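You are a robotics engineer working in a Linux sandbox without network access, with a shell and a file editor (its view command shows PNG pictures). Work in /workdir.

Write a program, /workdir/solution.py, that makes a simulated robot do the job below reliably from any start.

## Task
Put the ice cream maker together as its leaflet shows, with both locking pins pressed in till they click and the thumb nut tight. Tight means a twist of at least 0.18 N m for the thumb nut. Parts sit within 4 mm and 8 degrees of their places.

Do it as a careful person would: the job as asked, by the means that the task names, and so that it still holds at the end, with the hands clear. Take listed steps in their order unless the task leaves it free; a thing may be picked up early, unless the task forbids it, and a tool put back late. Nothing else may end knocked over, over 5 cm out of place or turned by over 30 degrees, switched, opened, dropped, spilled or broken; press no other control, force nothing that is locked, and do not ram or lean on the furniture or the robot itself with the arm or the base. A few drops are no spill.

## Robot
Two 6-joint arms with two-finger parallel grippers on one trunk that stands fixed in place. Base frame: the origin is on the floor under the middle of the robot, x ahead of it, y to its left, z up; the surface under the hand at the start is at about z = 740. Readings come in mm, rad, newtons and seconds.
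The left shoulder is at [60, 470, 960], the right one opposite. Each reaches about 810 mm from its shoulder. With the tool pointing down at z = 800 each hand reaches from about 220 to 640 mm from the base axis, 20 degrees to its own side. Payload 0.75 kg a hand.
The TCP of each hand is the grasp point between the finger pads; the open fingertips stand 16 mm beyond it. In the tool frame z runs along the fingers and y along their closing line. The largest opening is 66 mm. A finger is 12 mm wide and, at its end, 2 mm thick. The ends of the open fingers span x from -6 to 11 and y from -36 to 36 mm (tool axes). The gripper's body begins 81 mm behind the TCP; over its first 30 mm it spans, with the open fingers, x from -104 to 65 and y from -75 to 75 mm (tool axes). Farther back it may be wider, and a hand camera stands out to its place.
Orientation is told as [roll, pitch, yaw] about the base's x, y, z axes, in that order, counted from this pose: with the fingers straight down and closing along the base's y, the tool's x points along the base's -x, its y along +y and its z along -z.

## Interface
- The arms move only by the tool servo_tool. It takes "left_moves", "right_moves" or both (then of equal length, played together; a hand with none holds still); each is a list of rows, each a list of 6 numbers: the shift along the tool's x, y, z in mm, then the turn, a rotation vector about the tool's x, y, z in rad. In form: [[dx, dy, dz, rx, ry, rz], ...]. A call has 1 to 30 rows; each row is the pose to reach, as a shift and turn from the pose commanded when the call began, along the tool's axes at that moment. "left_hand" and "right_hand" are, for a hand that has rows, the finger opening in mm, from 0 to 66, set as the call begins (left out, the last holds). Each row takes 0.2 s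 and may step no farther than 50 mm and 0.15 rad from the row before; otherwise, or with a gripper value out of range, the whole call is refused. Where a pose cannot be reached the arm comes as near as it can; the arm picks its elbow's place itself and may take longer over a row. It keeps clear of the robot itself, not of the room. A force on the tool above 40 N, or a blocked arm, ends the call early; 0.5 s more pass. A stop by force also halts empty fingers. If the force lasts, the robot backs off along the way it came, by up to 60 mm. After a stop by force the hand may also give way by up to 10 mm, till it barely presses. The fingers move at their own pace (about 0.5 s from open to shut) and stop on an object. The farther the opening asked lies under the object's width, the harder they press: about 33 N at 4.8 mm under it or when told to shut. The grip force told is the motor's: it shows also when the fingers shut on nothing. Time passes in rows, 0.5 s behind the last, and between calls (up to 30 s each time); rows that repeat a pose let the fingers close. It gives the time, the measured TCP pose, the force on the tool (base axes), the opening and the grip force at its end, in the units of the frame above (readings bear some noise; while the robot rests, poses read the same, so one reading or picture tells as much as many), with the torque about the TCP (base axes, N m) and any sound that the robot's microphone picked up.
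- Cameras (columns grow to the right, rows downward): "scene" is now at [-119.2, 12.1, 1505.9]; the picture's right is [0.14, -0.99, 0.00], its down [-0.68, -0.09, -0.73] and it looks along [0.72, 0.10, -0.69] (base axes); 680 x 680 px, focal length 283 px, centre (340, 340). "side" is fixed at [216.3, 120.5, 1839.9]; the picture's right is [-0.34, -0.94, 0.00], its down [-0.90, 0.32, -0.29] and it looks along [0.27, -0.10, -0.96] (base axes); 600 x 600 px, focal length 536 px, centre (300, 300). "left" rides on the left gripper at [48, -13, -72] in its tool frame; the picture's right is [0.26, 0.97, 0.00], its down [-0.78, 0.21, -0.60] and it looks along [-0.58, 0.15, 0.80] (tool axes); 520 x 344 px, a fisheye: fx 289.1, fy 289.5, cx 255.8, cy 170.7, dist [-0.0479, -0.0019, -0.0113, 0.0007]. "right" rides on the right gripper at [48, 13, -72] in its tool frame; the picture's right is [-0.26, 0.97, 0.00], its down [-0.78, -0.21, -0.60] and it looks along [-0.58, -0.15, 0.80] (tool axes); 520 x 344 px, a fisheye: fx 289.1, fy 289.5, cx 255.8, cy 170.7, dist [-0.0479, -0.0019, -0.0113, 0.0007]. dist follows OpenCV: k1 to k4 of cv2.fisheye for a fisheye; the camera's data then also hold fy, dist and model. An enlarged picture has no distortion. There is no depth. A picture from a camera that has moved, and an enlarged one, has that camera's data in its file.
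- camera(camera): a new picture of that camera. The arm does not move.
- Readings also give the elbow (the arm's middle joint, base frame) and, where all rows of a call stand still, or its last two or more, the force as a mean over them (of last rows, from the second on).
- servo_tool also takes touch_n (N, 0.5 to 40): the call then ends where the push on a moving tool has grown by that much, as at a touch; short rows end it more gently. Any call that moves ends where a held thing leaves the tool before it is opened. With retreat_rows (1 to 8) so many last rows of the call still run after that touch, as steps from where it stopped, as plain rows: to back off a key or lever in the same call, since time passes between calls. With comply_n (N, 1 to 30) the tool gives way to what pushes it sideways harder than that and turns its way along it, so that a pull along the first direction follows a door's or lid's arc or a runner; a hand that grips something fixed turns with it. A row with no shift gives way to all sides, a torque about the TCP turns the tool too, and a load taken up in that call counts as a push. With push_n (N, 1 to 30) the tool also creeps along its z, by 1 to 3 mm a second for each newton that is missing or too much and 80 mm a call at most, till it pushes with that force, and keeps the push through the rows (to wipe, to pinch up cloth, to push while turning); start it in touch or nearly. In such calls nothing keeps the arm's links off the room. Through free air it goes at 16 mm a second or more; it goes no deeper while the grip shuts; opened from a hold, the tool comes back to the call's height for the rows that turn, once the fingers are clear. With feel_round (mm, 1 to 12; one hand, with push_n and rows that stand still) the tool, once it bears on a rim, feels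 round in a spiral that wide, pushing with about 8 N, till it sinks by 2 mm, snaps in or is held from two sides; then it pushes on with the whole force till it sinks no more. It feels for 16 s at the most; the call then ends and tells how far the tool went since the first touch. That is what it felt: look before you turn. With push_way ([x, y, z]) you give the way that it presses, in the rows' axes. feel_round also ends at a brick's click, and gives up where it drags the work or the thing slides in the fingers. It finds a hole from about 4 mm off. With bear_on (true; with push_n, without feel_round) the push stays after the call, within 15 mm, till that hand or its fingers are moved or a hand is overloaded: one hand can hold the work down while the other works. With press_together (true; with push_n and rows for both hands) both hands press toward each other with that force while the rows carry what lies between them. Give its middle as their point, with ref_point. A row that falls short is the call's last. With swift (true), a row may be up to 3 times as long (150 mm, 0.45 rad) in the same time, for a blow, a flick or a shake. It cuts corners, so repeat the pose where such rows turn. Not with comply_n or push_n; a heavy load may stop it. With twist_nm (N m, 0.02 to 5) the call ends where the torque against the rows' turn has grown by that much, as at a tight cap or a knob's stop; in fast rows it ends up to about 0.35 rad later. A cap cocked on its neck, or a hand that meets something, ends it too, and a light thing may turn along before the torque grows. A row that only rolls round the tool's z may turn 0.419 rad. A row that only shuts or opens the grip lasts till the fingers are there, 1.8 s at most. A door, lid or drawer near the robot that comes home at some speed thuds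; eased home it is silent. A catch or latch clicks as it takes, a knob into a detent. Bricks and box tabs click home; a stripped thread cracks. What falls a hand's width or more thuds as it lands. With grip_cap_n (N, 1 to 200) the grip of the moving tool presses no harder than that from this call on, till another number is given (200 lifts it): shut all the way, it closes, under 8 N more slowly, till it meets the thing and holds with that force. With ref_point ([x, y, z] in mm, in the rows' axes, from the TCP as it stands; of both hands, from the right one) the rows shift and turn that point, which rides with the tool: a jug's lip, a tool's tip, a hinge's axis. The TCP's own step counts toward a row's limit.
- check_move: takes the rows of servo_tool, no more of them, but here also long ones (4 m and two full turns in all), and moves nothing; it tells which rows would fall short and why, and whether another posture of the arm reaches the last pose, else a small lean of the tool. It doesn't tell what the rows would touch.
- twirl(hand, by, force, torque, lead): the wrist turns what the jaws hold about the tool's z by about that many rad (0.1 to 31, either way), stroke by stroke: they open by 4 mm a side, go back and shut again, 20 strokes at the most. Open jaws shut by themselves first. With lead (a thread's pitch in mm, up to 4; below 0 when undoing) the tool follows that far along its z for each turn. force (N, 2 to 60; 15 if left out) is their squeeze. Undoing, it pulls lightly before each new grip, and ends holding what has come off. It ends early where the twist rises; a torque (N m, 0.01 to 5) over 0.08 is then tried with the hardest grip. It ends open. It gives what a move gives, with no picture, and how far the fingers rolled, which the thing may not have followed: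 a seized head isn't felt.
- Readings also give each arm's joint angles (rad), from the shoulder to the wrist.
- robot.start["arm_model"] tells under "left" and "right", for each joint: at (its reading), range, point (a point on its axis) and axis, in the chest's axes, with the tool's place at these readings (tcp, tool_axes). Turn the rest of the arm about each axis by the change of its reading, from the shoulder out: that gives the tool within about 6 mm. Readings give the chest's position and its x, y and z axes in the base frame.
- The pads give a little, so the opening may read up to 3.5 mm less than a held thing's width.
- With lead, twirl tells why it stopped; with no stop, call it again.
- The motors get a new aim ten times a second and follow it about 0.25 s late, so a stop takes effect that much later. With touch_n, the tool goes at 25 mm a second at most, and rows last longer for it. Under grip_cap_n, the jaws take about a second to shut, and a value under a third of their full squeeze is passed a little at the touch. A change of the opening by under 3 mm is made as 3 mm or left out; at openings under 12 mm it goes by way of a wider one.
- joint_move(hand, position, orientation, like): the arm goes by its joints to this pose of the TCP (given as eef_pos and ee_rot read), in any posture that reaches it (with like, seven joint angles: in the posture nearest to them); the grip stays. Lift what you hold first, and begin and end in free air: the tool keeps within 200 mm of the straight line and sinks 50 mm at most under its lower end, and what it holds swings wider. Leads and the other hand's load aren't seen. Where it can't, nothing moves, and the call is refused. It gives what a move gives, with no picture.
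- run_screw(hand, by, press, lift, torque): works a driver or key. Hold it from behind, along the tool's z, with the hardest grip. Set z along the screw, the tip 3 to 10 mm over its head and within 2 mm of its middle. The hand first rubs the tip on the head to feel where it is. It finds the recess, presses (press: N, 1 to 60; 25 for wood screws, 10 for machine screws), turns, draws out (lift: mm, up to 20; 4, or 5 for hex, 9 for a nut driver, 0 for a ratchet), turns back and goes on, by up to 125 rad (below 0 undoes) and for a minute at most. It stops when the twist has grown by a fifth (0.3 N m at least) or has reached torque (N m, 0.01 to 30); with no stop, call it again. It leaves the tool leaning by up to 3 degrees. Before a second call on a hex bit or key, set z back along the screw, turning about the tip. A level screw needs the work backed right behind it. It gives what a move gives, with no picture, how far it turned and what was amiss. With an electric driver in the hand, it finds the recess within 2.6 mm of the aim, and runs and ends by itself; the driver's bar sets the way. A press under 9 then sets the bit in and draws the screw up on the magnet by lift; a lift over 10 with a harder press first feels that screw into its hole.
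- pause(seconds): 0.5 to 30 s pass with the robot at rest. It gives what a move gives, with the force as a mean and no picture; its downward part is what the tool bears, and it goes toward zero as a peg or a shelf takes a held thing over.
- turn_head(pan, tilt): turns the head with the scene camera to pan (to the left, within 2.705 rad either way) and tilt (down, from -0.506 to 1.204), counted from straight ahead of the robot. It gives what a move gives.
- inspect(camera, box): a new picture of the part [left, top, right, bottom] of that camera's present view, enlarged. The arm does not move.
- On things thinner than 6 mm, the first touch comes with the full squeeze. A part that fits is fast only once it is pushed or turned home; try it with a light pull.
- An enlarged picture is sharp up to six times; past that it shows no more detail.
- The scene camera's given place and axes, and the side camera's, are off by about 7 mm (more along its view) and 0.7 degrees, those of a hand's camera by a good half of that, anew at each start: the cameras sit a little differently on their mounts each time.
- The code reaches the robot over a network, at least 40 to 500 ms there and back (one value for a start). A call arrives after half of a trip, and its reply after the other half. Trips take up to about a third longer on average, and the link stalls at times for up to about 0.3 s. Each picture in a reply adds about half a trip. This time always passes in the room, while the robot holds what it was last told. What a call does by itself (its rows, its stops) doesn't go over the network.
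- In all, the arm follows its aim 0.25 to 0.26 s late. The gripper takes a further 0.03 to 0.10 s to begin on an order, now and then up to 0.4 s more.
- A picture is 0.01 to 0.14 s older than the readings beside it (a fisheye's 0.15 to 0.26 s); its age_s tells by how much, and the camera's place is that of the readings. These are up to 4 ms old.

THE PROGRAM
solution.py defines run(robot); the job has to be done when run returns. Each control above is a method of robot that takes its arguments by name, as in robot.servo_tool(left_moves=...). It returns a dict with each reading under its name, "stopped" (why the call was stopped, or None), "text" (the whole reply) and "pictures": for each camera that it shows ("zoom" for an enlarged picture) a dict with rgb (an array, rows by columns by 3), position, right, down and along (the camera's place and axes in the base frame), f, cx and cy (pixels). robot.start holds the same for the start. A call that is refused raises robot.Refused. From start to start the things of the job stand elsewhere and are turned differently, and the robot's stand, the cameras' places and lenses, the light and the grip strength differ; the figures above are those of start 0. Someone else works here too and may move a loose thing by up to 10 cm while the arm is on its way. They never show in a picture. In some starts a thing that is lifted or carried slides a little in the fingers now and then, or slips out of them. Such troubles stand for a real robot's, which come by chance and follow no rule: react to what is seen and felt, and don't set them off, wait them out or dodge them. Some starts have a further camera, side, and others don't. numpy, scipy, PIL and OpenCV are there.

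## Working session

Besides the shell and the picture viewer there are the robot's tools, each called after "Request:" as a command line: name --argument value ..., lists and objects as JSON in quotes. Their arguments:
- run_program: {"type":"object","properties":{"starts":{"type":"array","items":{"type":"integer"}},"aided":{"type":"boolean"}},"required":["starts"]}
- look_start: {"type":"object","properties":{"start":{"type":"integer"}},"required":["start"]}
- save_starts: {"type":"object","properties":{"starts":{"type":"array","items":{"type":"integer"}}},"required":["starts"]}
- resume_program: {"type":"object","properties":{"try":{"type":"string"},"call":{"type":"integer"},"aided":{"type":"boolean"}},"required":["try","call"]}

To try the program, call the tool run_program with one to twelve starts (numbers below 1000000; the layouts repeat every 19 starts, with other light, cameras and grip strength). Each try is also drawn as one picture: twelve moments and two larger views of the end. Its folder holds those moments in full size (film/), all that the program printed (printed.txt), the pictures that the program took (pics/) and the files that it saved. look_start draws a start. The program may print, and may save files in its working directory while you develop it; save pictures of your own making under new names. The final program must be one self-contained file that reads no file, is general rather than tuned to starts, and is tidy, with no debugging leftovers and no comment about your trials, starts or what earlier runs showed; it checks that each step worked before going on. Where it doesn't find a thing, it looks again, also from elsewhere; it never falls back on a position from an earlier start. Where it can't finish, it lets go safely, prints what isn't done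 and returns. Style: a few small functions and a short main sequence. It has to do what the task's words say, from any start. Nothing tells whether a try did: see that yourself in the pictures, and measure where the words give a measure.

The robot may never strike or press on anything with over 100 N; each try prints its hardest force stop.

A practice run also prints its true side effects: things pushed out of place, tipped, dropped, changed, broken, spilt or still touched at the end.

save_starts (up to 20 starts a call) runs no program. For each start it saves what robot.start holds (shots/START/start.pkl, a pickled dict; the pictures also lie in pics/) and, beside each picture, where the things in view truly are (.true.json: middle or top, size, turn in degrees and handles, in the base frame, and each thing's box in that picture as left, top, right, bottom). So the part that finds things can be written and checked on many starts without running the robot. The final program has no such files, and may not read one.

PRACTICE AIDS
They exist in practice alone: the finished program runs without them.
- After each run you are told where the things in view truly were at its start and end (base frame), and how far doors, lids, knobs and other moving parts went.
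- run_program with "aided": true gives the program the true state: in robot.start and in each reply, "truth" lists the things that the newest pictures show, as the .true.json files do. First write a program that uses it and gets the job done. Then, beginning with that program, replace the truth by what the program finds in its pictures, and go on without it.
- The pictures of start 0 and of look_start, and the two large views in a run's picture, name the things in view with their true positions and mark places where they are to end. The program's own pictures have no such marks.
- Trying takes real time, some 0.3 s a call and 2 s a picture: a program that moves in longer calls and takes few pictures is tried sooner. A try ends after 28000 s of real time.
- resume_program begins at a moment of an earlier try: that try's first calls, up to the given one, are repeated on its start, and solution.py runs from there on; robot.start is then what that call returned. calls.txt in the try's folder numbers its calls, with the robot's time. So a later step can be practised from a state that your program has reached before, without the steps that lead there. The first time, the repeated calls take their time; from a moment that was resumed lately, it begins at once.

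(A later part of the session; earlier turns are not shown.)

```bash
cd /workdir; ls; wc -l src/*.py; cat src/a_geometry.py src/b_shapes.py
```

```text
__pycache__
ba5.pkl
e1.py
e2.py
e3.py
e4.py
e5.py
e6.py
old
pics
runs
shots
sol.py
solution.py
src
start0
t1.py
t10.py
t11.py
t12.py
t13.py
t14.py
t2.py
t3.py
t4.py
t5.py
t6.py
t7.py
t8.py
t9.py
thome.py
tlie.py
tools
tpin.py
tpin2.py
tsl.py
   99 src/a_geometry.py
  206 src/b_shapes.py
  167 src/c_pictures.py
   86 src/d_belief.py
  230 src/e_arm.py
  332 src/f_bench.py
  250 src/g_steps.py
  462 src/h_job.py
 1832 total
"""Puts the ice cream maker together.

Parts are found by fitting their shapes to the edges in enlarged pictures. One Kalman filter holds
the poses of all parts and the errors of the arms and cameras. Lengths are in mm, angles in rad,
poses are 4 x 4 matrices, and a small change of pose is a shift followed by a rotation vector.
"""
import contextlib
import itertools

import cv2
import numpy as np
from numpy.linalg import inv, norm
from scipy.spatial.transform import Rotation

X, Y, Z = range(3)
DEG = np.pi / 180
EYE = np.eye(4)
TABLE = 740
rng = np.random.default_rng(1)


class Trouble(Exception):
    """A step did not work."""


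# ---------------------------------------------------------------- geometry

def exp(change):
    change = np.asarray(change, float)
    pose = np.tile(EYE, change.shape[:-1] + (1, 1))
    turns = Rotation.from_rotvec(change[..., 3:].reshape(-1, 3))
    pose[..., :3, :3] = turns.as_matrix().reshape(change.shape[:-1] + (3, 3))
    pose[..., :3, 3] = change[..., :3]
    return pose


def log(pose):
    return np.r_[pose[:3, 3], Rotation.from_matrix(pose[:3, :3]).as_rotvec()]


def shift(x=0, y=0, z=0):
    pose = EYE.copy()
    pose[:3, 3] = x, y, z
    return pose


def turn(axis, angle):
    pose = np.tile(EYE, np.shape(angle) + (1, 1))
    i, j = (axis + 1) % 3, (axis + 2) % 3
    pose[..., i, i] = pose[..., j, j] = np.cos(angle)
    pose[..., j, i], pose[..., i, j] = np.sin(angle), -np.sin(angle)
    return pose


def along(pose, vectors):
    return vectors @ np.swapaxes(pose[..., :3, :3], -1, -2)


def at(pose, points):
    points = np.asarray(points, float)
    return along(pose, points) + (pose[..., None, :3, 3] if points.ndim > 1 else pose[..., :3, 3])


def unit(vectors):
    return vectors / (norm(vectors, axis=-1, keepdims=True) + 1e-12)


def adjoint(pose):
    """Takes a small change from a pose's own axes to those it is given in."""
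    R = pose[:3, :3]
    return np.block([[R, np.cross(pose[:3, 3], R.T).T], [0 * R, R]])


def spread(mm, degrees):
    return np.r_[np.broadcast_to(mm, 3), np.broadcast_to(degrees, 3) * DEG]


def draw(cover, count):
    """Random small changes of pose with this covariance."""
    return rng.multivariate_normal(np.zeros(6), cover, count, method="eigh", check_valid="ignore")


def circle(count):
    return np.arange(count) * 2 * np.pi / count


def around(point, radius):
    return np.asarray(point) + radius * np.r_[np.eye(3), -np.eye(3)]


def heading_of(pose):
    return np.arctan2(pose[Y, X], pose[X, X])


def apart(pose, other):
    """The distance between poses, seen from above."""
    return norm((pose - other)[..., :2, 3], axis=-1)


# ---------------------------------------------------------------- shapes

EDGE_STEP = 0.7
CUBE = np.array(list(itertools.product((0, 1), repeat=3)))


def edge(points, tangents, face_a, face_b, radius=0):
    """Rows of point, tangent, the normals of the two faces that meet there, and rounding radius."""
    columns = np.broadcast_arrays(points, tangents, face_a, face_b)
    return np.c_[np.hstack(columns), np.full(len(points), radius)]


def straight_edge(start, end, *faces):
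    count = int(norm(end - start) / EDGE_STEP) + 1
    return edge(np.linspace(start, end, count + 2)[1:-1], unit(end - start), *faces)


def ring(radius, z, count, centre=(0, 0)):
    angles = circle(count)
    return np.c_[radius * np.cos(angles), radius * np.sin(angles), np.full(count, z)] + [*centre, 0]


class Solid:
    """The space behind some planes, and within an upright cylinder if given, less a hole."""

    def __init__(self, planes, skin, edges, disc=None, rounding=0):
        self.planes, self.skin, self.edges = np.array(planes, float), skin, edges
        self.disc, self.rounding, self.hole = disc, rounding, None

    def distance(self, points):
        gap = (points @ self.planes[:, :3].T - self.planes[:, 3]).max(-1)
        if self.disc:
            gap = np.maximum(gap, norm(points[..., :2] - self.disc[:2], axis=-1) - self.disc[2])
        return np.maximum(gap, -self.hole.distance(points)) if self.hole else gap

    def span(self, eye, rays, grow):
        rate = rays @ self.planes[:, :3].T + 1e-12
        cut = (self.planes[:, 3] + grow - self.planes[:, :3] @ eye) / rate
        enter, leave = np.where(rate < 0, cut, 0).max(1), np.where(rate > 0, cut, 1).min(1)
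        if self.disc:
            off, length = eye[:2] - self.disc[:2], (rays[:, :2] ** 2).sum(1) + 1e-12
            middle = -rays[:, :2] @ off / length
            half = np.sqrt(np.maximum(middle ** 2 - (off @ off - (self.disc[2] + grow) ** 2) / length, 0))
            enter, leave = np.maximum(enter, middle - half), np.minimum(leave, middle + half)
        return np.maximum(enter, 0), np.minimum(leave, 1)

    def hides(self, eye, points):
        enter, leave = self.span(eye, points - eye, -0.2 - 0.42 * self.rounding)
        if not self.hole:
            return enter < leave
        hole_enter, hole_leave = self.hole.span(eye, points - eye, 0.2)
        return (enter < leave) & ((hole_enter > enter) | (hole_leave < leave))


def hexahedron(corners, lines="btv", rounding=0, grain=10):
    """A solid from 8 corners in CUBE's order; lines picks its bottom, top and vertical edges."""
    corners, planes, edges = np.array(corners, float), {}, []
    for axis, side in itertools.product(range(3), (0, 1)):
        face = corners[CUBE[:, axis] == side]
        normal = unit(np.cross(face[3] - face[0], face[2] - face[1]))
        normal *= np.sign(normal @ (face.mean(0) - corners.mean(0)))
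        planes[axis, side] = np.r_[normal, (face @ normal).max() + rounding]
    for (i, a), (j, b) in itertools.combinations(planes, 2):
        if i != j and ("bt"[b] if j == Z else "v") in lines:
            ends = corners[(CUBE[:, i] == a) & (CUBE[:, j] == b)]
            edges.append(straight_edge(*ends, planes[i, a][:3], planes[j, b][:3], rounding))
    steps = [np.linspace(0, 1, 2 + int(norm(corners[k] - corners[0]) / grain)) for k in (4, 2, 1)]
    lattice = np.array([p for p in itertools.product(*steps) if min(p) == 0 or max(p) == 1])
    skin = np.where(CUBE, lattice[:, None], 1 - lattice[:, None]).prod(2) @ corners
    skin += rounding * np.sign(skin - corners.mean(0)) * ((lattice == 0) | (lattice == 1))
    return Solid(list(planes.values()), skin, edges, rounding=rounding)


def block(low, high, pose=EYE, lines="btv", rounding=0, grain=10):
    corners = np.where(CUBE, np.subtract(high, rounding), np.add(low, rounding))
    return hexahedron(at(pose, corners), lines, rounding, grain)


def tube(radius, bottom, top, centre=(0, 0), lines="btv"):
    """An upright cylinder; "s" in lines is a smooth top edge, which shows only as an outline."""
    edges, up = [], np.eye(3)[Z]
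    out = ring(1, 0, int(2 * np.pi * radius / EDGE_STEP))
    for key, z, face, rounding in (("b", bottom, -up, 0), ("t", top, up, 0), ("s", top, up, 0.01)):
        if key in lines:
            edges.append(edge(radius * out + [*centre, z], np.cross(up, out), out, face, rounding))
    for side in ring(1, 0, 4) if "v" in lines else ():
        edges.append(straight_edge(np.r_[centre, bottom], np.r_[centre, top], side, np.cross(up, side), radius))
    levels = np.linspace(bottom, top, 2 + int((top - bottom) / 15))
    skin = np.vstack([ring(radius, z, 8 + int(radius / 2), centre) for z in levels])
    return Solid([[0, 0, -1, -bottom], [0, 0, 1, top]], skin, edges, (*centre, radius))


def hollow(solid, hole):
    """Cuts an upright hole through a solid."""
    solid.hole, solid.edges = hole, solid.edges + hole.edges
    hole.planes[abs(hole.planes[:, Z]) > 0.9, 3] += 1000
    return solid


def pipe(radius, bore, bottom, top, centre=(0, 0), lines="btv"):
    return hollow(tube(radius, bottom, top, centre, lines), tube(bore, bottom, top, centre, "t"))


def well(x, y, wall, bottom, top, pose=EYE, lines="t"):
    return hollow(block([-x - wall, -y - wall, bottom], [x + wall, y + wall, top], pose, lines),
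                  block([-x, -y, bottom], [x, y, top], pose, "t"))


def fluted(solid, *rims):
    """Gives a solid rims with 16 lobes; each is a radius, a height and the slopes of the faces that meet there."""
    for radius, z, *slopes in rims:
        corners = ring(radius, 0, 32) * np.resize([1, 0.94], (32, 1)) + [0, 0, z]
        for start, end in zip(corners, np.roll(corners, -1, 0)):
            out = unit(np.cross(end - start, [0, 0, 1]))
            faces = (out * np.cos(slope * DEG) + [0, 0, np.sin(slope * DEG)] for slope in slopes)
            solid.edges.append(straight_edge(start, end, *faces))
    return solid


class Shape:
    """Some solids, and for each of their colours some spots within them that show it."""

    def __init__(self, solids, **spots):
        self.solids, self.spots = solids, spots
        self.skin = np.vstack([solid.skin for solid in solids])
        self.edges = np.vstack([np.zeros((0, 13))] + [rows for solid in solids for rows in solid.edges])
        self.rank = np.arange(len(self.edges)) * 0.618034 % 1
        self.low, self.high = self.skin.min(0), self.skin.max(0)
        self.middle, self.radius = (self.low + self.high) / 2, norm(self.high - self.low) / 2

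    def distance(self, points):
        return np.min([solid.distance(points) for solid in self.solids], 0)

    def hides(self, eye, points):
        hidden = np.zeros(len(points), bool)
        near = norm(np.cross(unit(points - eye), self.middle - eye), axis=1) < self.radius
        if near.any():
            hidden[near] = np.any([solid.hides(eye, points[near]) for solid in self.solids], 0)
        return hidden


FLOOR, SEAT, HOLE_X, TRAY_FLOOR = 14, 148.3, 100, 6
ENDS = turn(Z, circle(2))
POCKETS = turn(Z, circle(4) + np.pi / 4) @ shift(56) @ turn(Z, np.pi / 2)

TUB = Shape(
    [pipe(88.6, 81.8, 0, 125.5, lines="t"), pipe(40.4, 38.8, FLOOR, 43.5, lines="t"),
     hollow(tube(89.2, 96, 106.5, lines="bt"), tube(85, 0, 1, lines=""))]
    + [well(24.2, 11.3, 3.1, FLOOR, 85.2, pocket) for pocket in POCKETS]
    + [hollow(block([86.9, -23.1, 102], [112.5, 23.1, SEAT], end), tube(4.6, 0, SEAT, at(end, [HOLE_X, 0, 0])[:2], "t"))
       for end in ENDS]
    + [hexahedron(at(end, [[(86.9, 112.5)[i], side * (inner[k], 23.1)[j], levels[k]] for i, j, k in CUBE]), lines)
       for end in ENDS for side in (-1, 1)
       for inner, levels, lines in (((18.2, 18.2), (SEAT, 153), "v"), ((18.2, 21), (153, 156), "tv"))],
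    red=[[x, y, 140] for x in (-100, 100) for y in (-13, 13)])
PACK = Shape([block([-23, -10, 0], [23, 10, 125], rounding=4.8)],
             blue=[[x, 0, z] for x in (-17, 17) for z in (10, 45, 80, 115)])
CAN = Shape([pipe(36, 33.65, 0, 114.6)], grey=ring(22, 114, 6))
DASHER = Shape(
    [tube(5.95, 0, 149.4, lines="tv"), block([-3.9, -3.9, 149.4], [3.9, 3.9, 159.4], lines="tv"),
     tube(2.6, 159.4, 171, lines="tv"), block([-1.9, -24, 41], [1.9, 24, 55])]
    + [block([x, -1.9, 14], [x + 9, 1.9, 84.5], lines="v") for x in (-32, 23)]
    + [block([-32, -1.9, z], [32, 1.9, z + height], turn(Z, yaw))
       for z, height in ((0, 14), (84.5, 12)) for yaw in (0, np.pi / 2)],
    steel=[*ring(25, 91, 4), [-27, 0, 60], [27, 0, 60], [0, 0, 120], [0, 0, 160]])
LID = Shape([pipe(38.2, 7, 5.5, 8.6, lines="bt"), pipe(15, 7, 8.6, 22), pipe(33, 7, 0, 5.5, lines="")],
            grey=ring(28, 8, 6))
BAR = Shape(
    [hollow(block([a, -17.4, 0], [b, 17.4, 11.7], lines=""), tube(radius, 0, 11.7, (x, 0), "t"))
     for a, b, x, radius in ((-111.8, -30, -HOLE_X, 4.8), (-30, 30, 0, 6.3), (30, 111.8, HOLE_X, 4.8))]
    + [hollow(block([-111.8, -17.4, 0], [111.8, 17.4, 11.7]), block([-110, -16, 0], [110, 16, 1], lines="")),
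       pipe(16.9, 6.3, 11.7, 18)],
    red=[[x, y, 8] for x in (-85, -45, 45, 85) for y in (-10, 10)])
PIN = Shape([tube(3, 0, 1, lines="b"), tube(4, 1, 26.1, lines="bv"), tube(10.4, 26.1, 39, lines="bsv"),
             tube(7.7, 39, 42, lines="t")], black=ring(5, 34, 4), steel=[[0, 0, 8], [0, 0, 18]])
CRANK = Shape(
    [hollow(block([-10.4, -9.7, 0], [68.3, 9.7, 11.6]), block([-4.3, -4.3, 0], [4.3, 4.3, 11.6], lines="t")),
     tube(11.2, 16, 52, (57.4, 0), "v"), tube(8, 52, 58, (57.4, 0), "t")],
    red=[[x, 0, 8] for x in (10, 22, 34)])
NUT = Shape([fluted(pipe(13, 3.33, 4.9, 17, lines=""), (14, 4.9, -90, 0), (14, 16, 0, 45), (13, 17, 45, 90)),
             pipe(8, 3.33, 0, 4.9, lines="")], brass=ring(8, 15, 5))
TRAY = [well(126, 126, 4, 0, 11), block([-126, -126, 0], [126, 126, TRAY_FLOOR], lines="", grain=130)]
RACKS = np.array([shift(84.5, y, TRAY_FLOOR) for y in (-90, -30, 30, 90)])
PACK_TRAY = Shape(
    TRAY + [well(24.2, 11.2, 3, 0, 24.8, rack, "tv") for rack in RACKS]
    + [pipe(9.8, 4.5, 6, 29.7, (-5.5, y), "tv") for y in (0, 70)]
    + [block([-115.5, y - 3.8, 6], [-55.5, y + 3.8, 15.6], lines="t") for y in (-70, 70)])
CAN_TRAY = Shape(TRAY + [pipe(38.5, 33.2, 6, 25, (65.3, -59.7), "tv")])


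def taper(levels, side, lines, grain):
    """A stretch of finger between two cross-sections, each z, x from, x to, y from, y to."""
    corners = [[levels[k][1 + i], side * levels[k][3 + j], levels[k][0]] for i, j, k in CUBE]
    return hexahedron(corners, lines, grain=grain)


TIP, KNUCKLE, ROOT = (16, -0.7, 9.1, 0, 2), (-30, -17.9, 18.4, 4.85, 22), (-56, -28, 31, 7.6, 29)
FINGERS = [Shape([taper((KNUCKLE, TIP), side, "tv", 6), taper((ROOT, KNUCKLE), side, "", 14),
                  taper(((-75, -21, 21, 0, 29), ROOT), side, "", 20)]) for side in (-1, 1)]
PALM = Shape([block([-35, -75, -100], [20, 75, -75], lines="", grain=14),
              block([-104, -25, -135], [-35, 25, -88], lines="", grain=16),
              block([20, -35, -100], [65, 35, -78], lines="", grain=16),
              block([38, -24, -82], [60, 24, -64], lines="", grain=24), tube(42, -235, -100, lines="")])
FOREARM = Shape([block([-35, -35, -300], [35, 35, 0], lines="", grain=36)])
```

```bash
cd /workdir; cat src/g_steps.py
```

```text
# ---------------------------------------------------------------- taking hold

STAND_OFF = 50
FINGERTIPS = np.vstack([finger.skin[finger.skin[:, Z] > 3] + [0, side / 100, 0] for side, finger in zip((-1, 1), FINGERS)])
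ROUND, SQUARE = turn(Z, circle(24)), turn(Z, circle(4))


class Grasp:
    """A way to hold a part: the hand's pose on it, its width there, the play for the open fingers, a cost."""

    def __init__(self, pose, width, play, cost):
        self.pose, self.width, self.opening, self.cost = pose, width, min(66, width + 2 * play), cost


def grasps(point, width, yaws, pitches=range(-56, 57, 8), plays=(8, 4), cost=0, pad=PAD):
    """The grasps at a point, turned about the part's axis and leaning about the closing line."""
    return [Grasp(turn(Z, yaw) @ shift(*point) @ turn(Y, pitch * DEG) @ turn(Z, flip) @ DOWN @ inv(pad),
                  width, play, cost + 2 * (pitch / max(pitches)) ** 2 + 2 / play)
            for yaw in yaws for pitch in pitches for flip in circle(2) for play in plays]


GRASPS = {
    TUB: grasps([HOLE_X, 0, 143], 47.5, circle(2), plays=[9]),
    CAN: grasps([0, 34.8, 100], 2.4, circle(24), plays=[8]),
    PACK: grasps([0, 0, 114], 20, [0]) + grasps([0, 0, 112], 46, [np.pi / 2], cost=0.5),
    DASHER: grasps([0, 0, 132], 11.6, circle(24) / 2, plays=[9]),
    LID: grasps([0, 0, 17.5], 29.5, circle(12) / 2, plays=[8]),
    BAR: grasps([0, 0, 8.5], 34.8, [0])
    + grasps([0, 0, 15], 33.8, circle(12)[2:5], range(-24, 25, 8), cost=4, pad=shift(4, 0, 13.5)),
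    PIN: grasps([0, 0, 33.5], 20.4, circle(24) / 2, range(-90, 91, 10), (5, 2.5), -0.5, shift(3.5, 0, 11)),
    CRANK: grasps([8, 0, 8.5], 19.4, [0]),
    NUT: grasps([0, 0, 11], 26.4, circle(24) / 2, range(-48, 49, 8), (7, 3.5), pad=shift(1.5, 0, 10)),
}
BY_FACES = shift(11, 0, 34) @ turn(X, np.pi / 2) @ turn(Y, -np.pi / 2) @ ENDS @ inv(PAD)
RACK_PICKS = [Grasp(turn(Z, lean * DEG) @ pose, 15.5, 3.2, lean ** 2 / 50) for lean in range(-10, 11, 5) for pose in BY_FACES]
PIN_PICKS = [Grasp(each @ pose, 15.5, 1.5, 6) for each in ROUND for pose in BY_FACES]
for height in (7, 13, 19):
    PIN_PICKS += grasps([0, 0, height], 8, circle(24) / 2, (-100, -80, 80, 100), [5], 0, shift(4, 0, 12.5))
PRESSES = [Grasp(each @ shift(z=42) @ turn(Y, pitch * DEG) @ DOWN @ shift(-TIP[2 if pitch < 0 else 1], 0, -TIP[0]),
                 0, 0, (pitch / 15) ** 2) for each in ROUND for pitch in (-25, -15, 15, 25)]
FORKS = [Grasp(shift(57.4, 0, 32) @ turn(Z, yaw * DEG) @ turn(Y, 80 * DEG) @ each @ DOWN @ inv(PAD), 22.4, 8, (yaw / 40) ** 2)
         for yaw in range(-40, 41, 10) for each in ENDS]


def fingertips(openings):
    return FINGERTIPS + np.sign(FINGERTIPS) * [0, 0.5, 0] * openings[..., None, None]


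def tightness(room):
    """A cost for little room."""
    return 2 * np.exp(-np.maximum(room, 0) / 2) + 5 * np.maximum(-room, 0)


def reach_costs(arm, hands, rise):
    """What it costs the arm to bring the hand to these poses along its axis, and up or down by rise."""
    poses = hands, hands @ shift(z=-STAND_OFF), shift(z=rise) @ hands
    return np.max([strain(arm.solve(each) - arm.errors[:6]) for each in poses], 0)


def room_cost(bench, hand, opening, rise, skip):
    poses = np.array([hand, hand @ shift(z=-12), hand @ shift(z=-30), shift(z=rise) @ hand])
    return tightness(bench.clearance(poses, *gripper_points(opening), skip).min())


class Plan:
    """The cheapest grasp of a part and goal pose for it, and their cost. Grasps like failed ones cost more."""

    def __init__(self, bench, arm, part, goals, rise, options=None):
        options = options or GRASPS[part.shape]
        poses = np.array([grasp.pose for grasp in options])
        takes, puts = part.pose @ poses, goals[:, None] @ poses
        costs = reach_costs(arm, takes, min(rise, 40)) + [grasp.cost for grasp in options]
        costs += 8 * np.maximum(0, -(poses @ arm.mount)[:, Z, Z] - 0.82)
        costs += sum(4 * (norm(at(takes - missed, [0, 0, -40]), axis=1) < 12) for missed in bench.missed)
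        costs = costs + reach_costs(arm, puts, rise) + 0.05 * abs(arm.solve(puts)[..., 5] - arm.solve(takes)[:, 5])
        opened, shut = fingertips(np.array([[grasp.opening, grasp.width] for grasp in options]).T)
        tips = tightness(np.minimum(bench.clearance(takes, opened, 0), bench.clearance(takes, shut, 0, part)))
        costs, checked, self.cost, self.arm, self.part = costs + tips, set(), np.inf, arm, part
        for _ in range(1200):
            goal, k = np.unravel_index(costs.argmin(), costs.shape)
            if costs[goal, k] > 0.9 * self.cost:
                break
            if k not in checked:
                checked.add(k)
                costs[:, k] += max(0, room_cost(bench, takes[k], options[k].opening, min(rise, 40), None) - tips[k])
            if costs[goal, k] < self.cost:
                cost = costs[goal, k] + room_cost(bench, puts[goal, k], options[k].width + 8, rise, part)
                if cost < self.cost:
                    self.cost, self.grasp, self.goal = cost, options[k], goals[goal]
                costs[goal, k] = np.inf

    def hand_at(self, distance):
        return self.part.pose @ self.grasp.pose @ shift(z=-distance)


def cheapest(plans):
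    plan = min(plans, key=lambda plan: plan.cost)
    if plan.cost > 40:
        raise Trouble(f"the {plan.part.name} is out of reach")
    return plan


def sight(bench, plan, radius):
    """Makes sure that the hand's camera shows the part about where it is thought to be."""
    part = plan.part
    points = np.r_[at(part.pose, part.shape.skin), around(at(part.pose, part.shape.middle), radius)]
    landmarks = [thing for thing in bench.loose(*ON_TABLE) if thing is not part and apart(thing.pose, part.pose) < 180]
    if bench.watch([plan.arm.camera], landmarks + [part], points, 0.25)[-1] < GOOD_FIT:
        if part.shape not in ON_TABLE and part.parent is None:
            bench.forget(part)
        raise Trouble(f"the {part.name} is not where it was")


def stand_off(bench, plan):
    """Brings the open hand before a part and looks at it. Tells whether it was close to where it was expected."""
    bench.make_way(plan.arm)
    hand = plan.hand_at(STAND_OFF)
    bench.travel(plan.arm, hand, plan.grasp.opening)
    expected = at(plan.part.pose, plan.part.shape.skin)
    sight(bench, plan, 45)
    return norm(at(plan.part.pose, plan.part.shape.skin) - expected, axis=1).max() < 5


def close_in(bench, plan):
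    """Brings the open fingers round the part."""
    arm = plan.arm
    arm.go(plan.hand_at(22))
    sight(bench, plan, 30)
    bench.missed.append(plan.hand_at(0))
    arm.home_in(plan.hand_at(0))


def clasp(plan):
    """Closes the hand on the part."""
    arm, part = plan.arm, plan.part
    arm.grip(0)
    if arm.opening < 1 or abs(arm.opening - plan.grasp.width) > 2.5:
        raise Trouble(f"the {part.name} is not well in the hand")
    part.attach(arm.hand)
    part.loosen(spread(1.5, 3), arm.hand.pose @ PAD)
    arm.load, arm.unloaded_lags = part, arm.lags.copy()


def take(bench, plan):
    close_in(bench, plan)
    clasp(plan)
    bench.missed.pop()


def withdraw(arm):
    """Opens the hand a little and draws it back."""
    arm.go(arm.hand.pose, opening=min(66, arm.opening + 10), learn=0)
    arm.go(arm.hand.pose @ shift(z=-STAND_OFF))


def let_go(arm, parent):
    """What the hand held now rests on the parent."""
    part, arm.load, arm.lags = arm.load, None, arm.unloaded_lags
    part.attach(parent)
    withdraw(arm)


# ---------------------------------------------------------------- fitting in

class Insertion:
    """Brings a part straight down to its seat, a pose on a base."""

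    def __init__(self, bench, arm, part, base, goal):
        self.bench, self.arm, self.part, self.base = bench, arm, part, base
        self.seat = inv(base.pose) @ goal

    def hand_at(self, height, aside=(0, 0)):
        return self.base.pose @ shift(*aside, height) @ self.seat @ inv(self.part.local)

    @property
    def offset(self):
        """Where the part is from its seat, in the base's axes."""
        return (inv(self.base.pose) @ self.part.pose - self.seat)[:3, 3]

    @property
    def height(self):
        return self.offset[Z]

    def look(self, doubt=0.1):
        parts = list(dict.fromkeys([self.bench.tub, self.base, self.part]))
        points = np.r_[at(self.part.pose, self.part.shape.skin), around(self.part.pose[:3, 3], 55)]
        fits = self.bench.watch([self.arm.camera, self.bench.scene], parts, points, doubt)
        if fits[0] < GOOD_FIT:
            raise Trouble("the tub is not where it was")
        if fits[-1] < GOOD_FIT:
            if self.part is not self.arm.load:
                self.bench.forget(self.part)
            raise Trouble(f"the {self.part.name} is not where it should be")

    def hover(self, height):
        self.bench.travel(self.arm, self.hand_at(height))
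        self.look(0.3)
        if self.height < height - 12:
            self.arm.go(shift(z=height - self.height) @ self.arm.hand.pose)
        if min(leeway(self.arm.joints_for(self.hand_at(each))).min() for each in (0, height)) < -0.06:
            raise Trouble(f"the {self.part.name} has turned too far in the fingers")

    def aim(self, height, play):
        for _ in range(5):
            if norm(self.offset[:2]) < play and abs(self.height - height) < 2.5:
                break
            self.arm.go(self.hand_at(height), 8)

    def sink(self, end, push=5.5):
        """Goes down in short steps, unless the part bears on something. Tells whether it got to this height."""
        height = self.height
        while end < self.height < height + push:
            height -= 3
            self.arm.go(self.hand_at(height), learn=0)
        return self.height <= end

    def rub(self, end, swing):
        """Slides the part to and fro on the rim that it bears on. Tells whether it has sunk to this height."""
        middle = np.zeros(2)
        for way in 2.4 * np.arange(8) + swing:
            if self.height > end:
                middle = np.clip(middle - 0.5 * self.offset[:2], -3, 3)
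                self.arm.go(self.hand_at(self.height - 5, middle + swing * np.array([np.cos(way), np.sin(way)])), learn=0)
        return self.height <= end

    def enter(self, gate, play, depth=4):
        """Gets the part past a height at which it meets a rim, feeling round ever wider if it bears there."""
        for attempt, swing in enumerate((1.2, 2, 2.8, 3.6, 2.4)):
            if attempt or self.height > gate + 8:
                self.arm.go(self.hand_at(gate + 6), 8)
                self.look()
            self.aim(gate + 4, play)
            if self.sink(gate - depth) or self.rub(gate - depth, swing):
                return
        raise Trouble(f"the {self.part.name} does not go in")

    def settle(self, proud=0):
        """Lowers the part till it rests, lets go, and makes sure that it sits on its seat or this much over it."""
        if self.height > 8:
            self.arm.go(self.hand_at(5), 5, learn=0)
        self.sink(-4, 4)
        let_go(self.arm, self.base)
        for _ in range(2):
            self.look(0.4)
            if norm(self.offset[:2]) < 4.5 + proud / 4 and self.height < 3.5 + proud and self.part.pose[Z, Z] > np.cos(12 * DEG):
                return
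        self.part.attach(None)
        raise Trouble(f"the {self.part.name} does not sit in its place")
```

```bash
cd /workdir; cat src/h_job.py
```

```text
# ---------------------------------------------------------------- fetching

STOCK = {PACK_TRAY: [BAR, PACK, PACK, PACK, PACK, NUT, PIN, PIN], CAN_TRAY: [CAN, LID, CRANK, DASHER]}
AWKWARD = 7


def region(y_from, y_to):
    return [[x, y, z] for x, z in ((210, TABLE), (680, TABLE), (680, TABLE + 150)) for y in (y_from, y_to)]


def search(bench, shape, places):
    """Looks for a thing round each of these places in turn, from several sides."""
    for place in places:
        arm = bench.nearest_arm(shift(*place))
        bench.make_way(None)
        views = [bench.look(bench.scene, around(place, 190))]
        for heading in (-1.2, 0.8, -0.2):
            views.append(bench.survey(arm, place, heading * arm.side, 330))
            part = len(views) > 2 and bench.find(shape, views)
            if part:
                return part
    raise Trouble(f"no {NAMES[shape]} is to be seen")


def likely_places(bench, shape):
    """Where a part was seen last, its tray, and all round that."""
    tray, = bench.loose(*[tray for tray in STOCK if shape in STOCK[tray]])
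    places = [tray.pose[:3, 3] + [x, y, 0] for x, y in ((0, 0), (-150, 0), (120, 0), (0, 170), (0, -170))]
    return [bench.last_seen[shape]] + places if shape in bench.last_seen else places


def spare_places(bench, arm, part):
    """Poses with room round them in which to put a part down on a tray; a pin's head points to the shoulder."""
    tray = min(bench.loose(*STOCK), key=lambda tray: apart(tray.pose, arm.shoulder))
    spots = tray.pose @ np.array([shift(x, y, TRAY_FLOOR) for x in range(-90, 91, 15) for y in range(-90, 91, 15)])
    rooms = bench.clearance(spots, np.vstack([ring(radius, 12, 20) for radius in (12, 26, 40)]), 0, part)
    spot = spots[np.argmin(tightness(rooms / 2) + abs(apart(spots, arm.shoulder) - 400) / 300)]
    poses = turn(Z, circle(8))
    if part.shape is PIN:
        headings = np.arctan2(*(arm.shoulder - spot)[[Y, X], 3]) + np.array([[-0.9], [0], [0.9]])
        poses = (turn(Z, headings) @ turn(Y, np.pi / 2) @ ROUND[::2]).reshape(-1, 4, 4)
    poses = poses @ shift(*-part.shape.middle)
    poses = shift(*spot[:3, 3] - [0, 0, at(poses[0], part.shape.skin)[:, Z].min()]) @ poses
    rooms = bench.clearance(shift(z=6) @ poses, part.shape.skin, 0, part)
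    return poses[rooms > rooms.max() - 3]


def put_aside(bench, arm, goal):
    job = Insertion(bench, arm, arm.load, bench.tub, goal)
    bench.travel(arm, job.hand_at(45))
    arm.go(job.hand_at(20))
    job.sink(-4, 4)
    let_go(arm, None)
    bench.lay(job.part, goal)


def lift(bench, arm):
    """Raises what the hand holds clear of what stands round it."""
    lowest = at(arm.load.pose, arm.load.shape.skin)[:, Z].min()
    over_tub = apart(arm.load.pose, bench.tub.pose) < 115
    arm.go(shift(z=max(10, TABLE + (205 if over_tub else 55) - lowest)) @ arm.hand.pose, learn=0.8)


def bed_of(bench, pin):
    """If a pin lies in a rack, its pose there with its point down in the far corner; else None."""
    beds = bench.loose(PACK_TRAY)[0].pose @ RACKS[:, None] @ ENDS @ shift(23.3, 0, 3.9) @ turn(Y, -77 * DEG)
    for bed in beds.reshape(-1, 4, 4):
        if norm(at(bed - pin.pose, [0, 0, 34])) < 15 and bed[:3, Z] @ pin.pose[:3, Z] > 0.7:
            return bed


def fish_out(bench, arm, pin):
    """Takes a pin from a rack by the faces of its head, after a fingertip has raked it off the rack's end."""
    tray, bed = bench.loose(PACK_TRAY)[0], bed_of(bench, pin)
    bench.forget(pin)
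    pin.put(bed, None, np.zeros(6))
    plan = cheapest([Plan(bench, arm, pin, spare_places(bench, arm, pin), 40, RACK_PICKS)])
    bench.make_way(arm)
    bench.travel(arm, shift(z=50) @ plan.hand_at(0), plan.grasp.opening)
    pin.put(arm.hand.pose @ inv(plan.grasp.pose), arm.hand, np.zeros(6))
    job = Insertion(bench, arm, pin, tray, bed)
    for rake in (6, 0):
        arm.go(job.hand_at(20), learn=rake / 15)
        if bench.watch([arm.camera], [tray], around(at(tray.pose @ job.seat, PIN.middle), 45))[0] < GOOD_FIT:
            raise Trouble("the tray is not where it was")
        job.aim(10, 0.7)
        job.sink(-4, 4)
        arm.go(shift(*-rake * bed[:3, Z]) @ job.hand_at(job.height - 2), 3, learn=0)
    clasp(plan)
    bench.parts.append(pin)
    return plan


def fetch(bench, shape, goals, rise):
    """Takes up a part of this shape, first laying it better if need be. Gives the arm and the goal that suits the hold."""
    for attempt in range(6):
        parts = bench.loose(shape) or [search(bench, shape, likely_places(bench, shape))]
        direct = min((Plan(bench, bench.nearest_arm(part.pose), part, goals, rise) for part in parts), key=lambda plan: plan.cost)
        plan, arm, part = direct, direct.arm, direct.part
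        if shape is PIN and bed_of(bench, part) is not None:
            plan = fish_out(bench, arm, part)
        else:
            if direct.cost > AWKWARD:
                aside = Plan(bench, arm, part, spare_places(bench, arm, part), 40, GRASPS[shape] + PIN_PICKS * (shape is PIN))
                plan = aside if aside.cost + 1 + attempt < direct.cost else direct
            if not stand_off(bench, cheapest([plan])) and attempt < 2:
                continue
            take(bench, plan)
        lift(bench, arm)
        if plan is direct:
            return arm, plan.goal
        put_aside(bench, arm, plan.goal)
    raise Trouble(f"the {NAMES[shape]} could not be taken")


# ---------------------------------------------------------------- the job

ELBOW_ROOM = 60
CAN_FLOOR = FLOOR + 4
PIN_DEPTH = 15
NUT_SEAT = 161
NUT_LEAD = 1
SWING = 2.6
SNUG, TIGHT = 0.1, 0.24
TIGHT_STROKES = 4
MOST_TROUBLES = 20


def look_over(bench, tray, shapes):
    """Finds parts of these shapes afresh, looking on and round a tray from several sides."""
    arm, middle = bench.nearest_arm(tray.pose), tray.pose[:3, 3]
    bench.parts = [part for part in bench.parts if part not in bench.loose(*shapes)]
    bench.make_way(arm)
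    views = [bench.survey(arm, middle + [ahead, 0, 20], heading * arm.side, 370)
             for heading, ahead in ((-1.4, -60), (1.0, 0), (0.4, 150), (-0.4, 100))]
    bench.park(arm)
    views.append(bench.look(bench.scene, region(middle[Y] - 200, middle[Y] + 200)))
    bench.track(views[-1], tray)
    for shape in shapes:
        bench.find(shape, views)
    bench.square_up(tray, views)


def take_stock(bench):
    """Finds the tub, the trays and the parts, and on the way learns the errors of arms and cameras."""
    bench.parts.clear()
    for arm in bench.arms:
        arm.reset()
    view = bench.look(bench.scene, region(-180, 200))
    tub = bench.find(TUB, [view]) or search(bench, TUB, [np.array([450, y, TABLE]) for y in (60, -60, 250, -250)])
    for arm, (shape, contents) in zip(bench.arms, STOCK.items()):
        beside = tub.pose[Y, 3] + arm.side * np.array([90, 280, 480])
        view = bench.look(bench.scene, region(*beside[::2]))
        over_tub = bench.survey(arm, at(tub.pose, [0, 0, 70]), -0.8 * arm.side, 300)
        for finger in arm.fingers:
            bench.track(over_tub, finger)
        tray = bench.find(shape, [view]) or search(bench, shape, [np.array([450, y, TABLE]) for y in beside[1:]])
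        look_over(bench, tray, contents)


def draw_near(bench):
    """Slides the tub by a bracket to where both hands reach over it and it crowds no small part."""
    tub = bench.tub
    ends = np.array([shift(x, y) for x in range(300, 400, 15) for y in range(-90, 91, 15)])
    ends = np.r_[[tub.pose], ends @ shift(*-tub.pose[:2, 3]) @ tub.pose]
    skin = TUB.skin[(TUB.skin[:, Z] > 5) & (norm(TUB.skin[:, :2], axis=1) > 85)]
    costs = np.max([apart(ends, arm.shoulder) for arm in bench.arms], 0) / 20
    for part in bench.loose(PIN, NUT, LID, CRANK):
        gaps = norm((at(ends, skin) - at(part.pose, part.shape.middle))[..., :2], axis=-1).min(1)
        costs += np.maximum(0, ELBOW_ROOM - gaps) / 8 * (apart(part.pose, tub.pose) > 80)
    if costs[0] < costs.min() + 1.5:
        return
    costs[1:] += [1 + tightness(bench.clearance(line(tub.pose, end, 15)[1:] @ shift(z=5), skin, 0, tub).min(initial=25) / 3)
                  for end in ends[1:]]
    if costs.argmin():
        plan = cheapest(Plan(bench, arm, tub, ends[[costs.argmin()]], 0) for arm in bench.arms)
        stand_off(bench, plan)
        take(bench, plan)
        plan.arm.go(plan.goal @ inv(tub.local), 8, learn=0)
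        let_go(plan.arm, None)
        bench.lay(tub, tub.pose)
        if bench.watch([plan.arm.camera, bench.scene], [tub], at(tub.pose, TUB.skin))[0] < GOOD_FIT:
            raise Trouble("the tub has not come along")


def start_insertion(bench, shape, base, seats, height):
    arm, goal = fetch(bench, shape, base.pose @ seats.reshape(-1, 4, 4), height)
    job = Insertion(bench, arm, arm.load, base, goal)
    job.hover(height)
    return job


def vacant(bench, shape, base, seats):
    """Those seats on a base that no part of this shape has taken."""
    return np.array([seat for seat in seats if all(apart(part.pose, base.pose @ seat) > 40 for part in bench.fitted(shape))])


def fit_can(bench):
    job = start_insertion(bench, CAN, bench.tub, shift(z=FLOOR) @ ROUND, 135)
    job.enter(71, 2.5)
    job.enter(29.5, 1)
    job.settle()


def fit_pack(bench):
    pockets = vacant(bench, PACK, bench.tub, shift(z=FLOOR) @ POCKETS)
    job = start_insertion(bench, PACK, bench.tub, pockets[:, None] @ ENDS, 135)
    job.enter(71, 1.2, 8)
    job.settle()


def fit_dasher(bench):
    job = start_insertion(bench, DASHER, bench.tub, shift(z=CAN_FLOOR) @ ENDS, 135)
    job.enter(111, 0.8)
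    job.enter(26.5, 1)
    job.settle()


def over_shaft(bench, shape, seats, plays):
    """Threads a part over the dasher's shaft; from then on it aims for its seat on the tub."""
    tub, dasher = bench.tub, bench.fitted(DASHER)[0]
    arm, goal = fetch(bench, shape, tub.pose @ seats, 210 - seats[0, Z, 3])
    seat = inv(tub.pose) @ goal
    level = seat[Z, 3] - CAN_FLOOR
    job = Insertion(bench, arm, arm.load, dasher, shift(*at(dasher.pose, [0, 0, level]) - goal[:3, 3]) @ goal)
    job.hover(190 - level)
    for gate, play in zip((171, 159.4, 149.4), plays):
        job.enter(gate - level, play)
    return Insertion(bench, arm, arm.load, tub, tub.pose @ seat)


def fit_lid(bench):
    job = over_shaft(bench, LID, shift(z=FLOOR + 109) @ ROUND, (2, 1, 0.8))
    job.enter(5.5, 0.7, 3.5)
    job.settle()


def fit_bar(bench):
    job = over_shaft(bench, BAR, shift(z=SEAT) @ ENDS, (2, 0.8, 0.6))
    job.enter(7.7, 0.8)
    job.settle()


def home_of(bench, pin):
    """A pin's pose when it is pressed into the bracket that it is nearest to."""
    local = inv(bench.tub.pose) @ pin.pose
    return bench.tub.pose @ shift(np.sign(local[X, 3]) * HOLE_X, 0, SEAT - PIN_DEPTH) @ turn(Z, heading_of(local))


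def set_pin(bench):
    """Puts a pin through a hole of the bar, and with that draws the bar's hole over the bracket's."""
    bar, = bench.fitted(BAR)
    holes = vacant(bench, PIN, bar, ENDS @ shift(HOLE_X, 0, -PIN_DEPTH))
    job = start_insertion(bench, PIN, bar, holes[:, None] @ ROUND, 50)
    for arm in bench.arms:
        arm.clicked = False
    job.enter(PIN_DEPTH + 11.7, 0.8)
    job = Insertion(bench, job.arm, job.part, bench.tub, home_of(bench, job.part))
    job.enter(PIN_DEPTH, 0.8, 2.2)
    job.settle(proud=10.2)


def press_home(bench, pin):
    """Presses a pin in with the edge of the shut fingertips, till it clicks or is seen to be down."""
    plan = cheapest(Plan(bench, arm, pin, home_of(bench, pin)[None], 0, PRESSES) for arm in bench.arms)
    arm, top = plan.arm, np.array([0, 0, PIN.high[Z]])
    job = Insertion(bench, arm, pin, bench.tub, plan.goal)
    bench.make_way(arm)
    for _ in range(3):
        bench.travel(arm, shift(z=35) @ bench.tub.pose @ job.seat @ plan.grasp.pose, 0)
        job.look()
        if job.height < 2:
            return
        home = bench.tub.pose @ job.seat
        for height, learn in ((8, 0.4), (8, 0.4), (3, 0), (3, 0), (-1, 0)):
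            arm.go(shift(*at(pin.pose, top) - at(home, top - [0, 0, height])) @ home @ plan.grasp.pose, 6, learn=learn)
        arm.press(home @ plan.grasp.pose, at(inv(plan.grasp.pose), top))
        arm.go(shift(z=25) @ home @ plan.grasp.pose, learn=0)
        if arm.clicked:
            return pin.put(home, bench.tub, spread(0.5, 1))
    pin.attach(None)
    raise Trouble("a locking pin does not click")


def fit_pin(bench):
    if not bench.fitted(PIN):
        look_over(bench, *bench.loose(PACK_TRAY), [NUT, PIN, PIN])
    if len(bench.fitted(PIN)) == len(bench.locked):
        set_pin(bench)
    pin, = [pin for pin in bench.fitted(PIN) if pin not in bench.locked]
    if not any(arm.clicked for arm in bench.arms):
        press_home(bench, pin)
    bench.locked.append(pin)


def fit_crank(bench):
    """Sets the crank on the shaft's square, along the bar and with its handle towards the right arm."""
    dasher = bench.fitted(DASHER)[0]
    seats = [seat for seat in shift(z=149.4) @ SQUARE if abs((dasher.local @ seat)[X, X]) > 0.7]
    job = start_insertion(bench, CRANK, dasher, min(seats, key=lambda seat: (dasher.pose @ seat)[:2, X] @ [0.64, 0.77]), 45)
    job.enter(21.6, 1.2)
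    job.enter(10, 0.5)
    job.settle()


def find_crank(bench):
    """Looks whether the crank has been turned, and with it the dasher."""
    crank, = bench.fitted(CRANK)
    dasher, turns = crank.parent, turn(Z, circle(90))
    bench.make_way(None)
    view = bench.look(bench.scene, around(crank.pose[:3, 3], 100))
    bench.track(view, bench.tub, bench.slip(bench.tub))
    evidence = Evidence(view, CRANK, [])
    best = turns[evidence.of_edges(dasher.pose @ turns @ crank.local, 4).argmax()]
    if evidence.of_fit(dasher.pose @ best @ crank.local) > max(0, evidence.of_fit(crank.pose) + 0.25):
        dasher.local = dasher.local @ best
        dasher.loosen(spread(0, [0, 0, 3]))
    return crank


def hold_crank(bench):
    """Sets the fingers of one hand loosely round the crank's handle, so that it cannot turn. Gives that arm."""
    crank = find_crank(bench)
    fork = cheapest(Plan(bench, arm, crank, crank.pose[None], 0, FORKS) for arm in bench.arms)
    stand_off(bench, fork)
    close_in(bench, fork)
    fork.arm.grip(fork.grasp.width + 2)
    bench.missed.pop()
    return fork.arm


def over_nut(job, height=0):
    """The hand's pose at the start of a stroke, with the nut towards the middle of the pads."""
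    arm, nut = job.arm, job.part
    joints = np.r_[arm.joints_for(job.base.pose @ shift(*nut.local[:3, 3]) @ shift(z=22 + height) @ DOWN)[:5], -SWING]
    return arm.chain(joints + arm.error(joints))[-1] @ arm.hand.local @ shift(-1)


def stroke(job, friction):
    """Turns the nut at once as far as it surely runs free, then step by step till it is tight or the fingers slide.
    Bearing down on it keeps the dasher from turning within the crank's play. Gives the last twist."""
    arm, nut = job.arm, job.part
    arm.grip(0)
    if abs(arm.opening - 26) > 3:
        raise Trouble("the thumb nut is not between the fingers")
    place, free = arm.joints[:5], (job.height - 2.5) * 2 * np.pi / NUT_LEAD
    if free > 0.5:
        arm.roll(min(free - SWING, SWING))
    if free < 2 * SWING:
        arm.bear(np.r_[place, arm.joints[5]], 22)
    lowest, twist = arm.hand.pose[Z, 3] - 2, 0
    while arm.command[5] < SWING - 0.2 and twist < TIGHT and arm.opening > 24.6 and arm.hand.pose[Z, 3] > lowest:
        twist = arm.roll(min(arm.command[5] + (0.45 if twist < SNUG else 0.25), SWING)) - friction
    arm.bear(np.r_[place, arm.joints[5]], 0)
    arm.grip(35)
    nut.local = shift(z=-(arm.joints[5] + SWING) * NUT_LEAD / (2 * np.pi)) @ nut.local
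    return twist


def watch_nut(job):
    """Looks at the nut after it has been turned; tells whether it shows."""
    job.part.loosen(spread(0.4, [0, 0, 8]))
    points = around(job.part.pose[:3, 3], 55)
    return job.bench.watch([job.arm.camera], [job.bench.tub, job.part], points)[-1] > GOOD_FIT


def tighten(bench, nut):
    """Screws the nut down till several strokes have ended at more than the twist that is asked for."""
    nut.loosen(spread(0.5, [0, 0, 8]))
    holder = hold_crank(bench)
    arm, = set(bench.arms) - {holder}
    job = Insertion(bench, arm, nut, nut.parent, nut.parent.pose @ shift(z=NUT_SEAT))
    bench.travel(arm, over_nut(job, 45), 35)
    job.look()
    friction = np.mean([arm.roll(angle - SWING) for angle in (0.4, 0.8, 1.2, 1.6)])
    arm.roll(-SWING)
    for height in (22, 10):
        arm.go(over_nut(job, height), 8, learn=0.7)
    for _ in range(18):
        if bench.tight_strokes < TIGHT_STROKES:
            arm.roll(-SWING)
            watch_nut(job)
            arm.home_in(over_nut(job))
            bench.tight_strokes += stroke(job, friction) > TIGHT
    arm.go(arm.hand.pose @ shift(z=-STAND_OFF))
    withdraw(holder)
    if watch_nut(job) and job.height > 2:
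        bench.tight_strokes = 0
    if bench.tight_strokes < TIGHT_STROKES:
        raise Trouble("the thumb nut is not tight")
    bench.locked.append(nut)


def fit_nut(bench):
    if bench.fitted(NUT):
        return tighten(bench, *bench.fitted(NUT))
    job = start_insertion(bench, NUT, *bench.fitted(DASHER), shift(z=NUT_SEAT) @ ROUND, 60)
    job.enter(10, 0.5, 3.5)
    job.settle(proud=5)
    bench.tight_strokes = 0


def free_hand(bench, arm, may_carry):
    """Puts down what the hand still holds, on a tray or else where it is, and takes the hand out of the way."""
    arm.lags = LAGS.copy()
    if may_carry and arm.load and arm.load is not bench.tub and arm.grip(0) and arm.opening > 1:
        lift(bench, arm)
        hold = Grasp(inv(arm.load.local), arm.opening, 5, 0)
        plan = Plan(bench, arm, arm.load, spare_places(bench, arm, arm.load), 40, [hold])
        put_aside(bench, arm, plan.goal)
    elif arm.load:
        part = arm.load
        bench.lay(part, part.pose) if part is bench.tub else bench.forget(part)
        let_go(arm, None)
    elif bench.clearance(arm.hand.pose[None], *gripper_points(arm.opening))[0] < 15:
        withdraw(arm)
    bench.park(arm)
    arm.reset()


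def recover(bench):
    """Frees both hands, and finds the tub and the trays anew if they were moved."""
    for arm in bench.upper_arm_first():
        for attempt in range(5):
            with contextlib.suppress(Trouble):
                free_hand(bench, arm, attempt < 3)
                break
    for thing in bench.loose(*ON_TABLE):
        bench.relocate(thing)


LEAFLET = [(CAN, 1, fit_can), (PACK, 4, fit_pack), (DASHER, 1, fit_dasher), (LID, 1, fit_lid), (BAR, 1, fit_bar),
           (PIN, 2, fit_pin), (CRANK, 1, fit_crank), (NUT, 1, fit_nut)]


def undone(bench):
    """The leaflet's steps that are still to do, by the name of their part."""
    def done(shape):
        return sum(part in bench.locked or shape not in (PIN, NUT) for part in bench.fitted(shape))
    return {NAMES[shape]: step for shape, count, step in LEAFLET if done(shape) < count}


def assemble(bench):
    if len(bench.loose(*ON_TABLE)) < len(ON_TABLE):
        take_stock(bench)
    while undone(bench):
        draw_near(bench)
        step, *_ = undone(bench).values()
        step(bench)
    bench.make_way(None)


def run(robot):
    bench = Bench(robot)
    for _ in range(MOST_TROUBLES):
        try:
            return assemble(bench)
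        except Trouble as trouble:
            print("Trying again:", trouble)
            recover(bench)
    if undone(bench):
        print("Not fitted:", ", ".join(undone(bench)))
```

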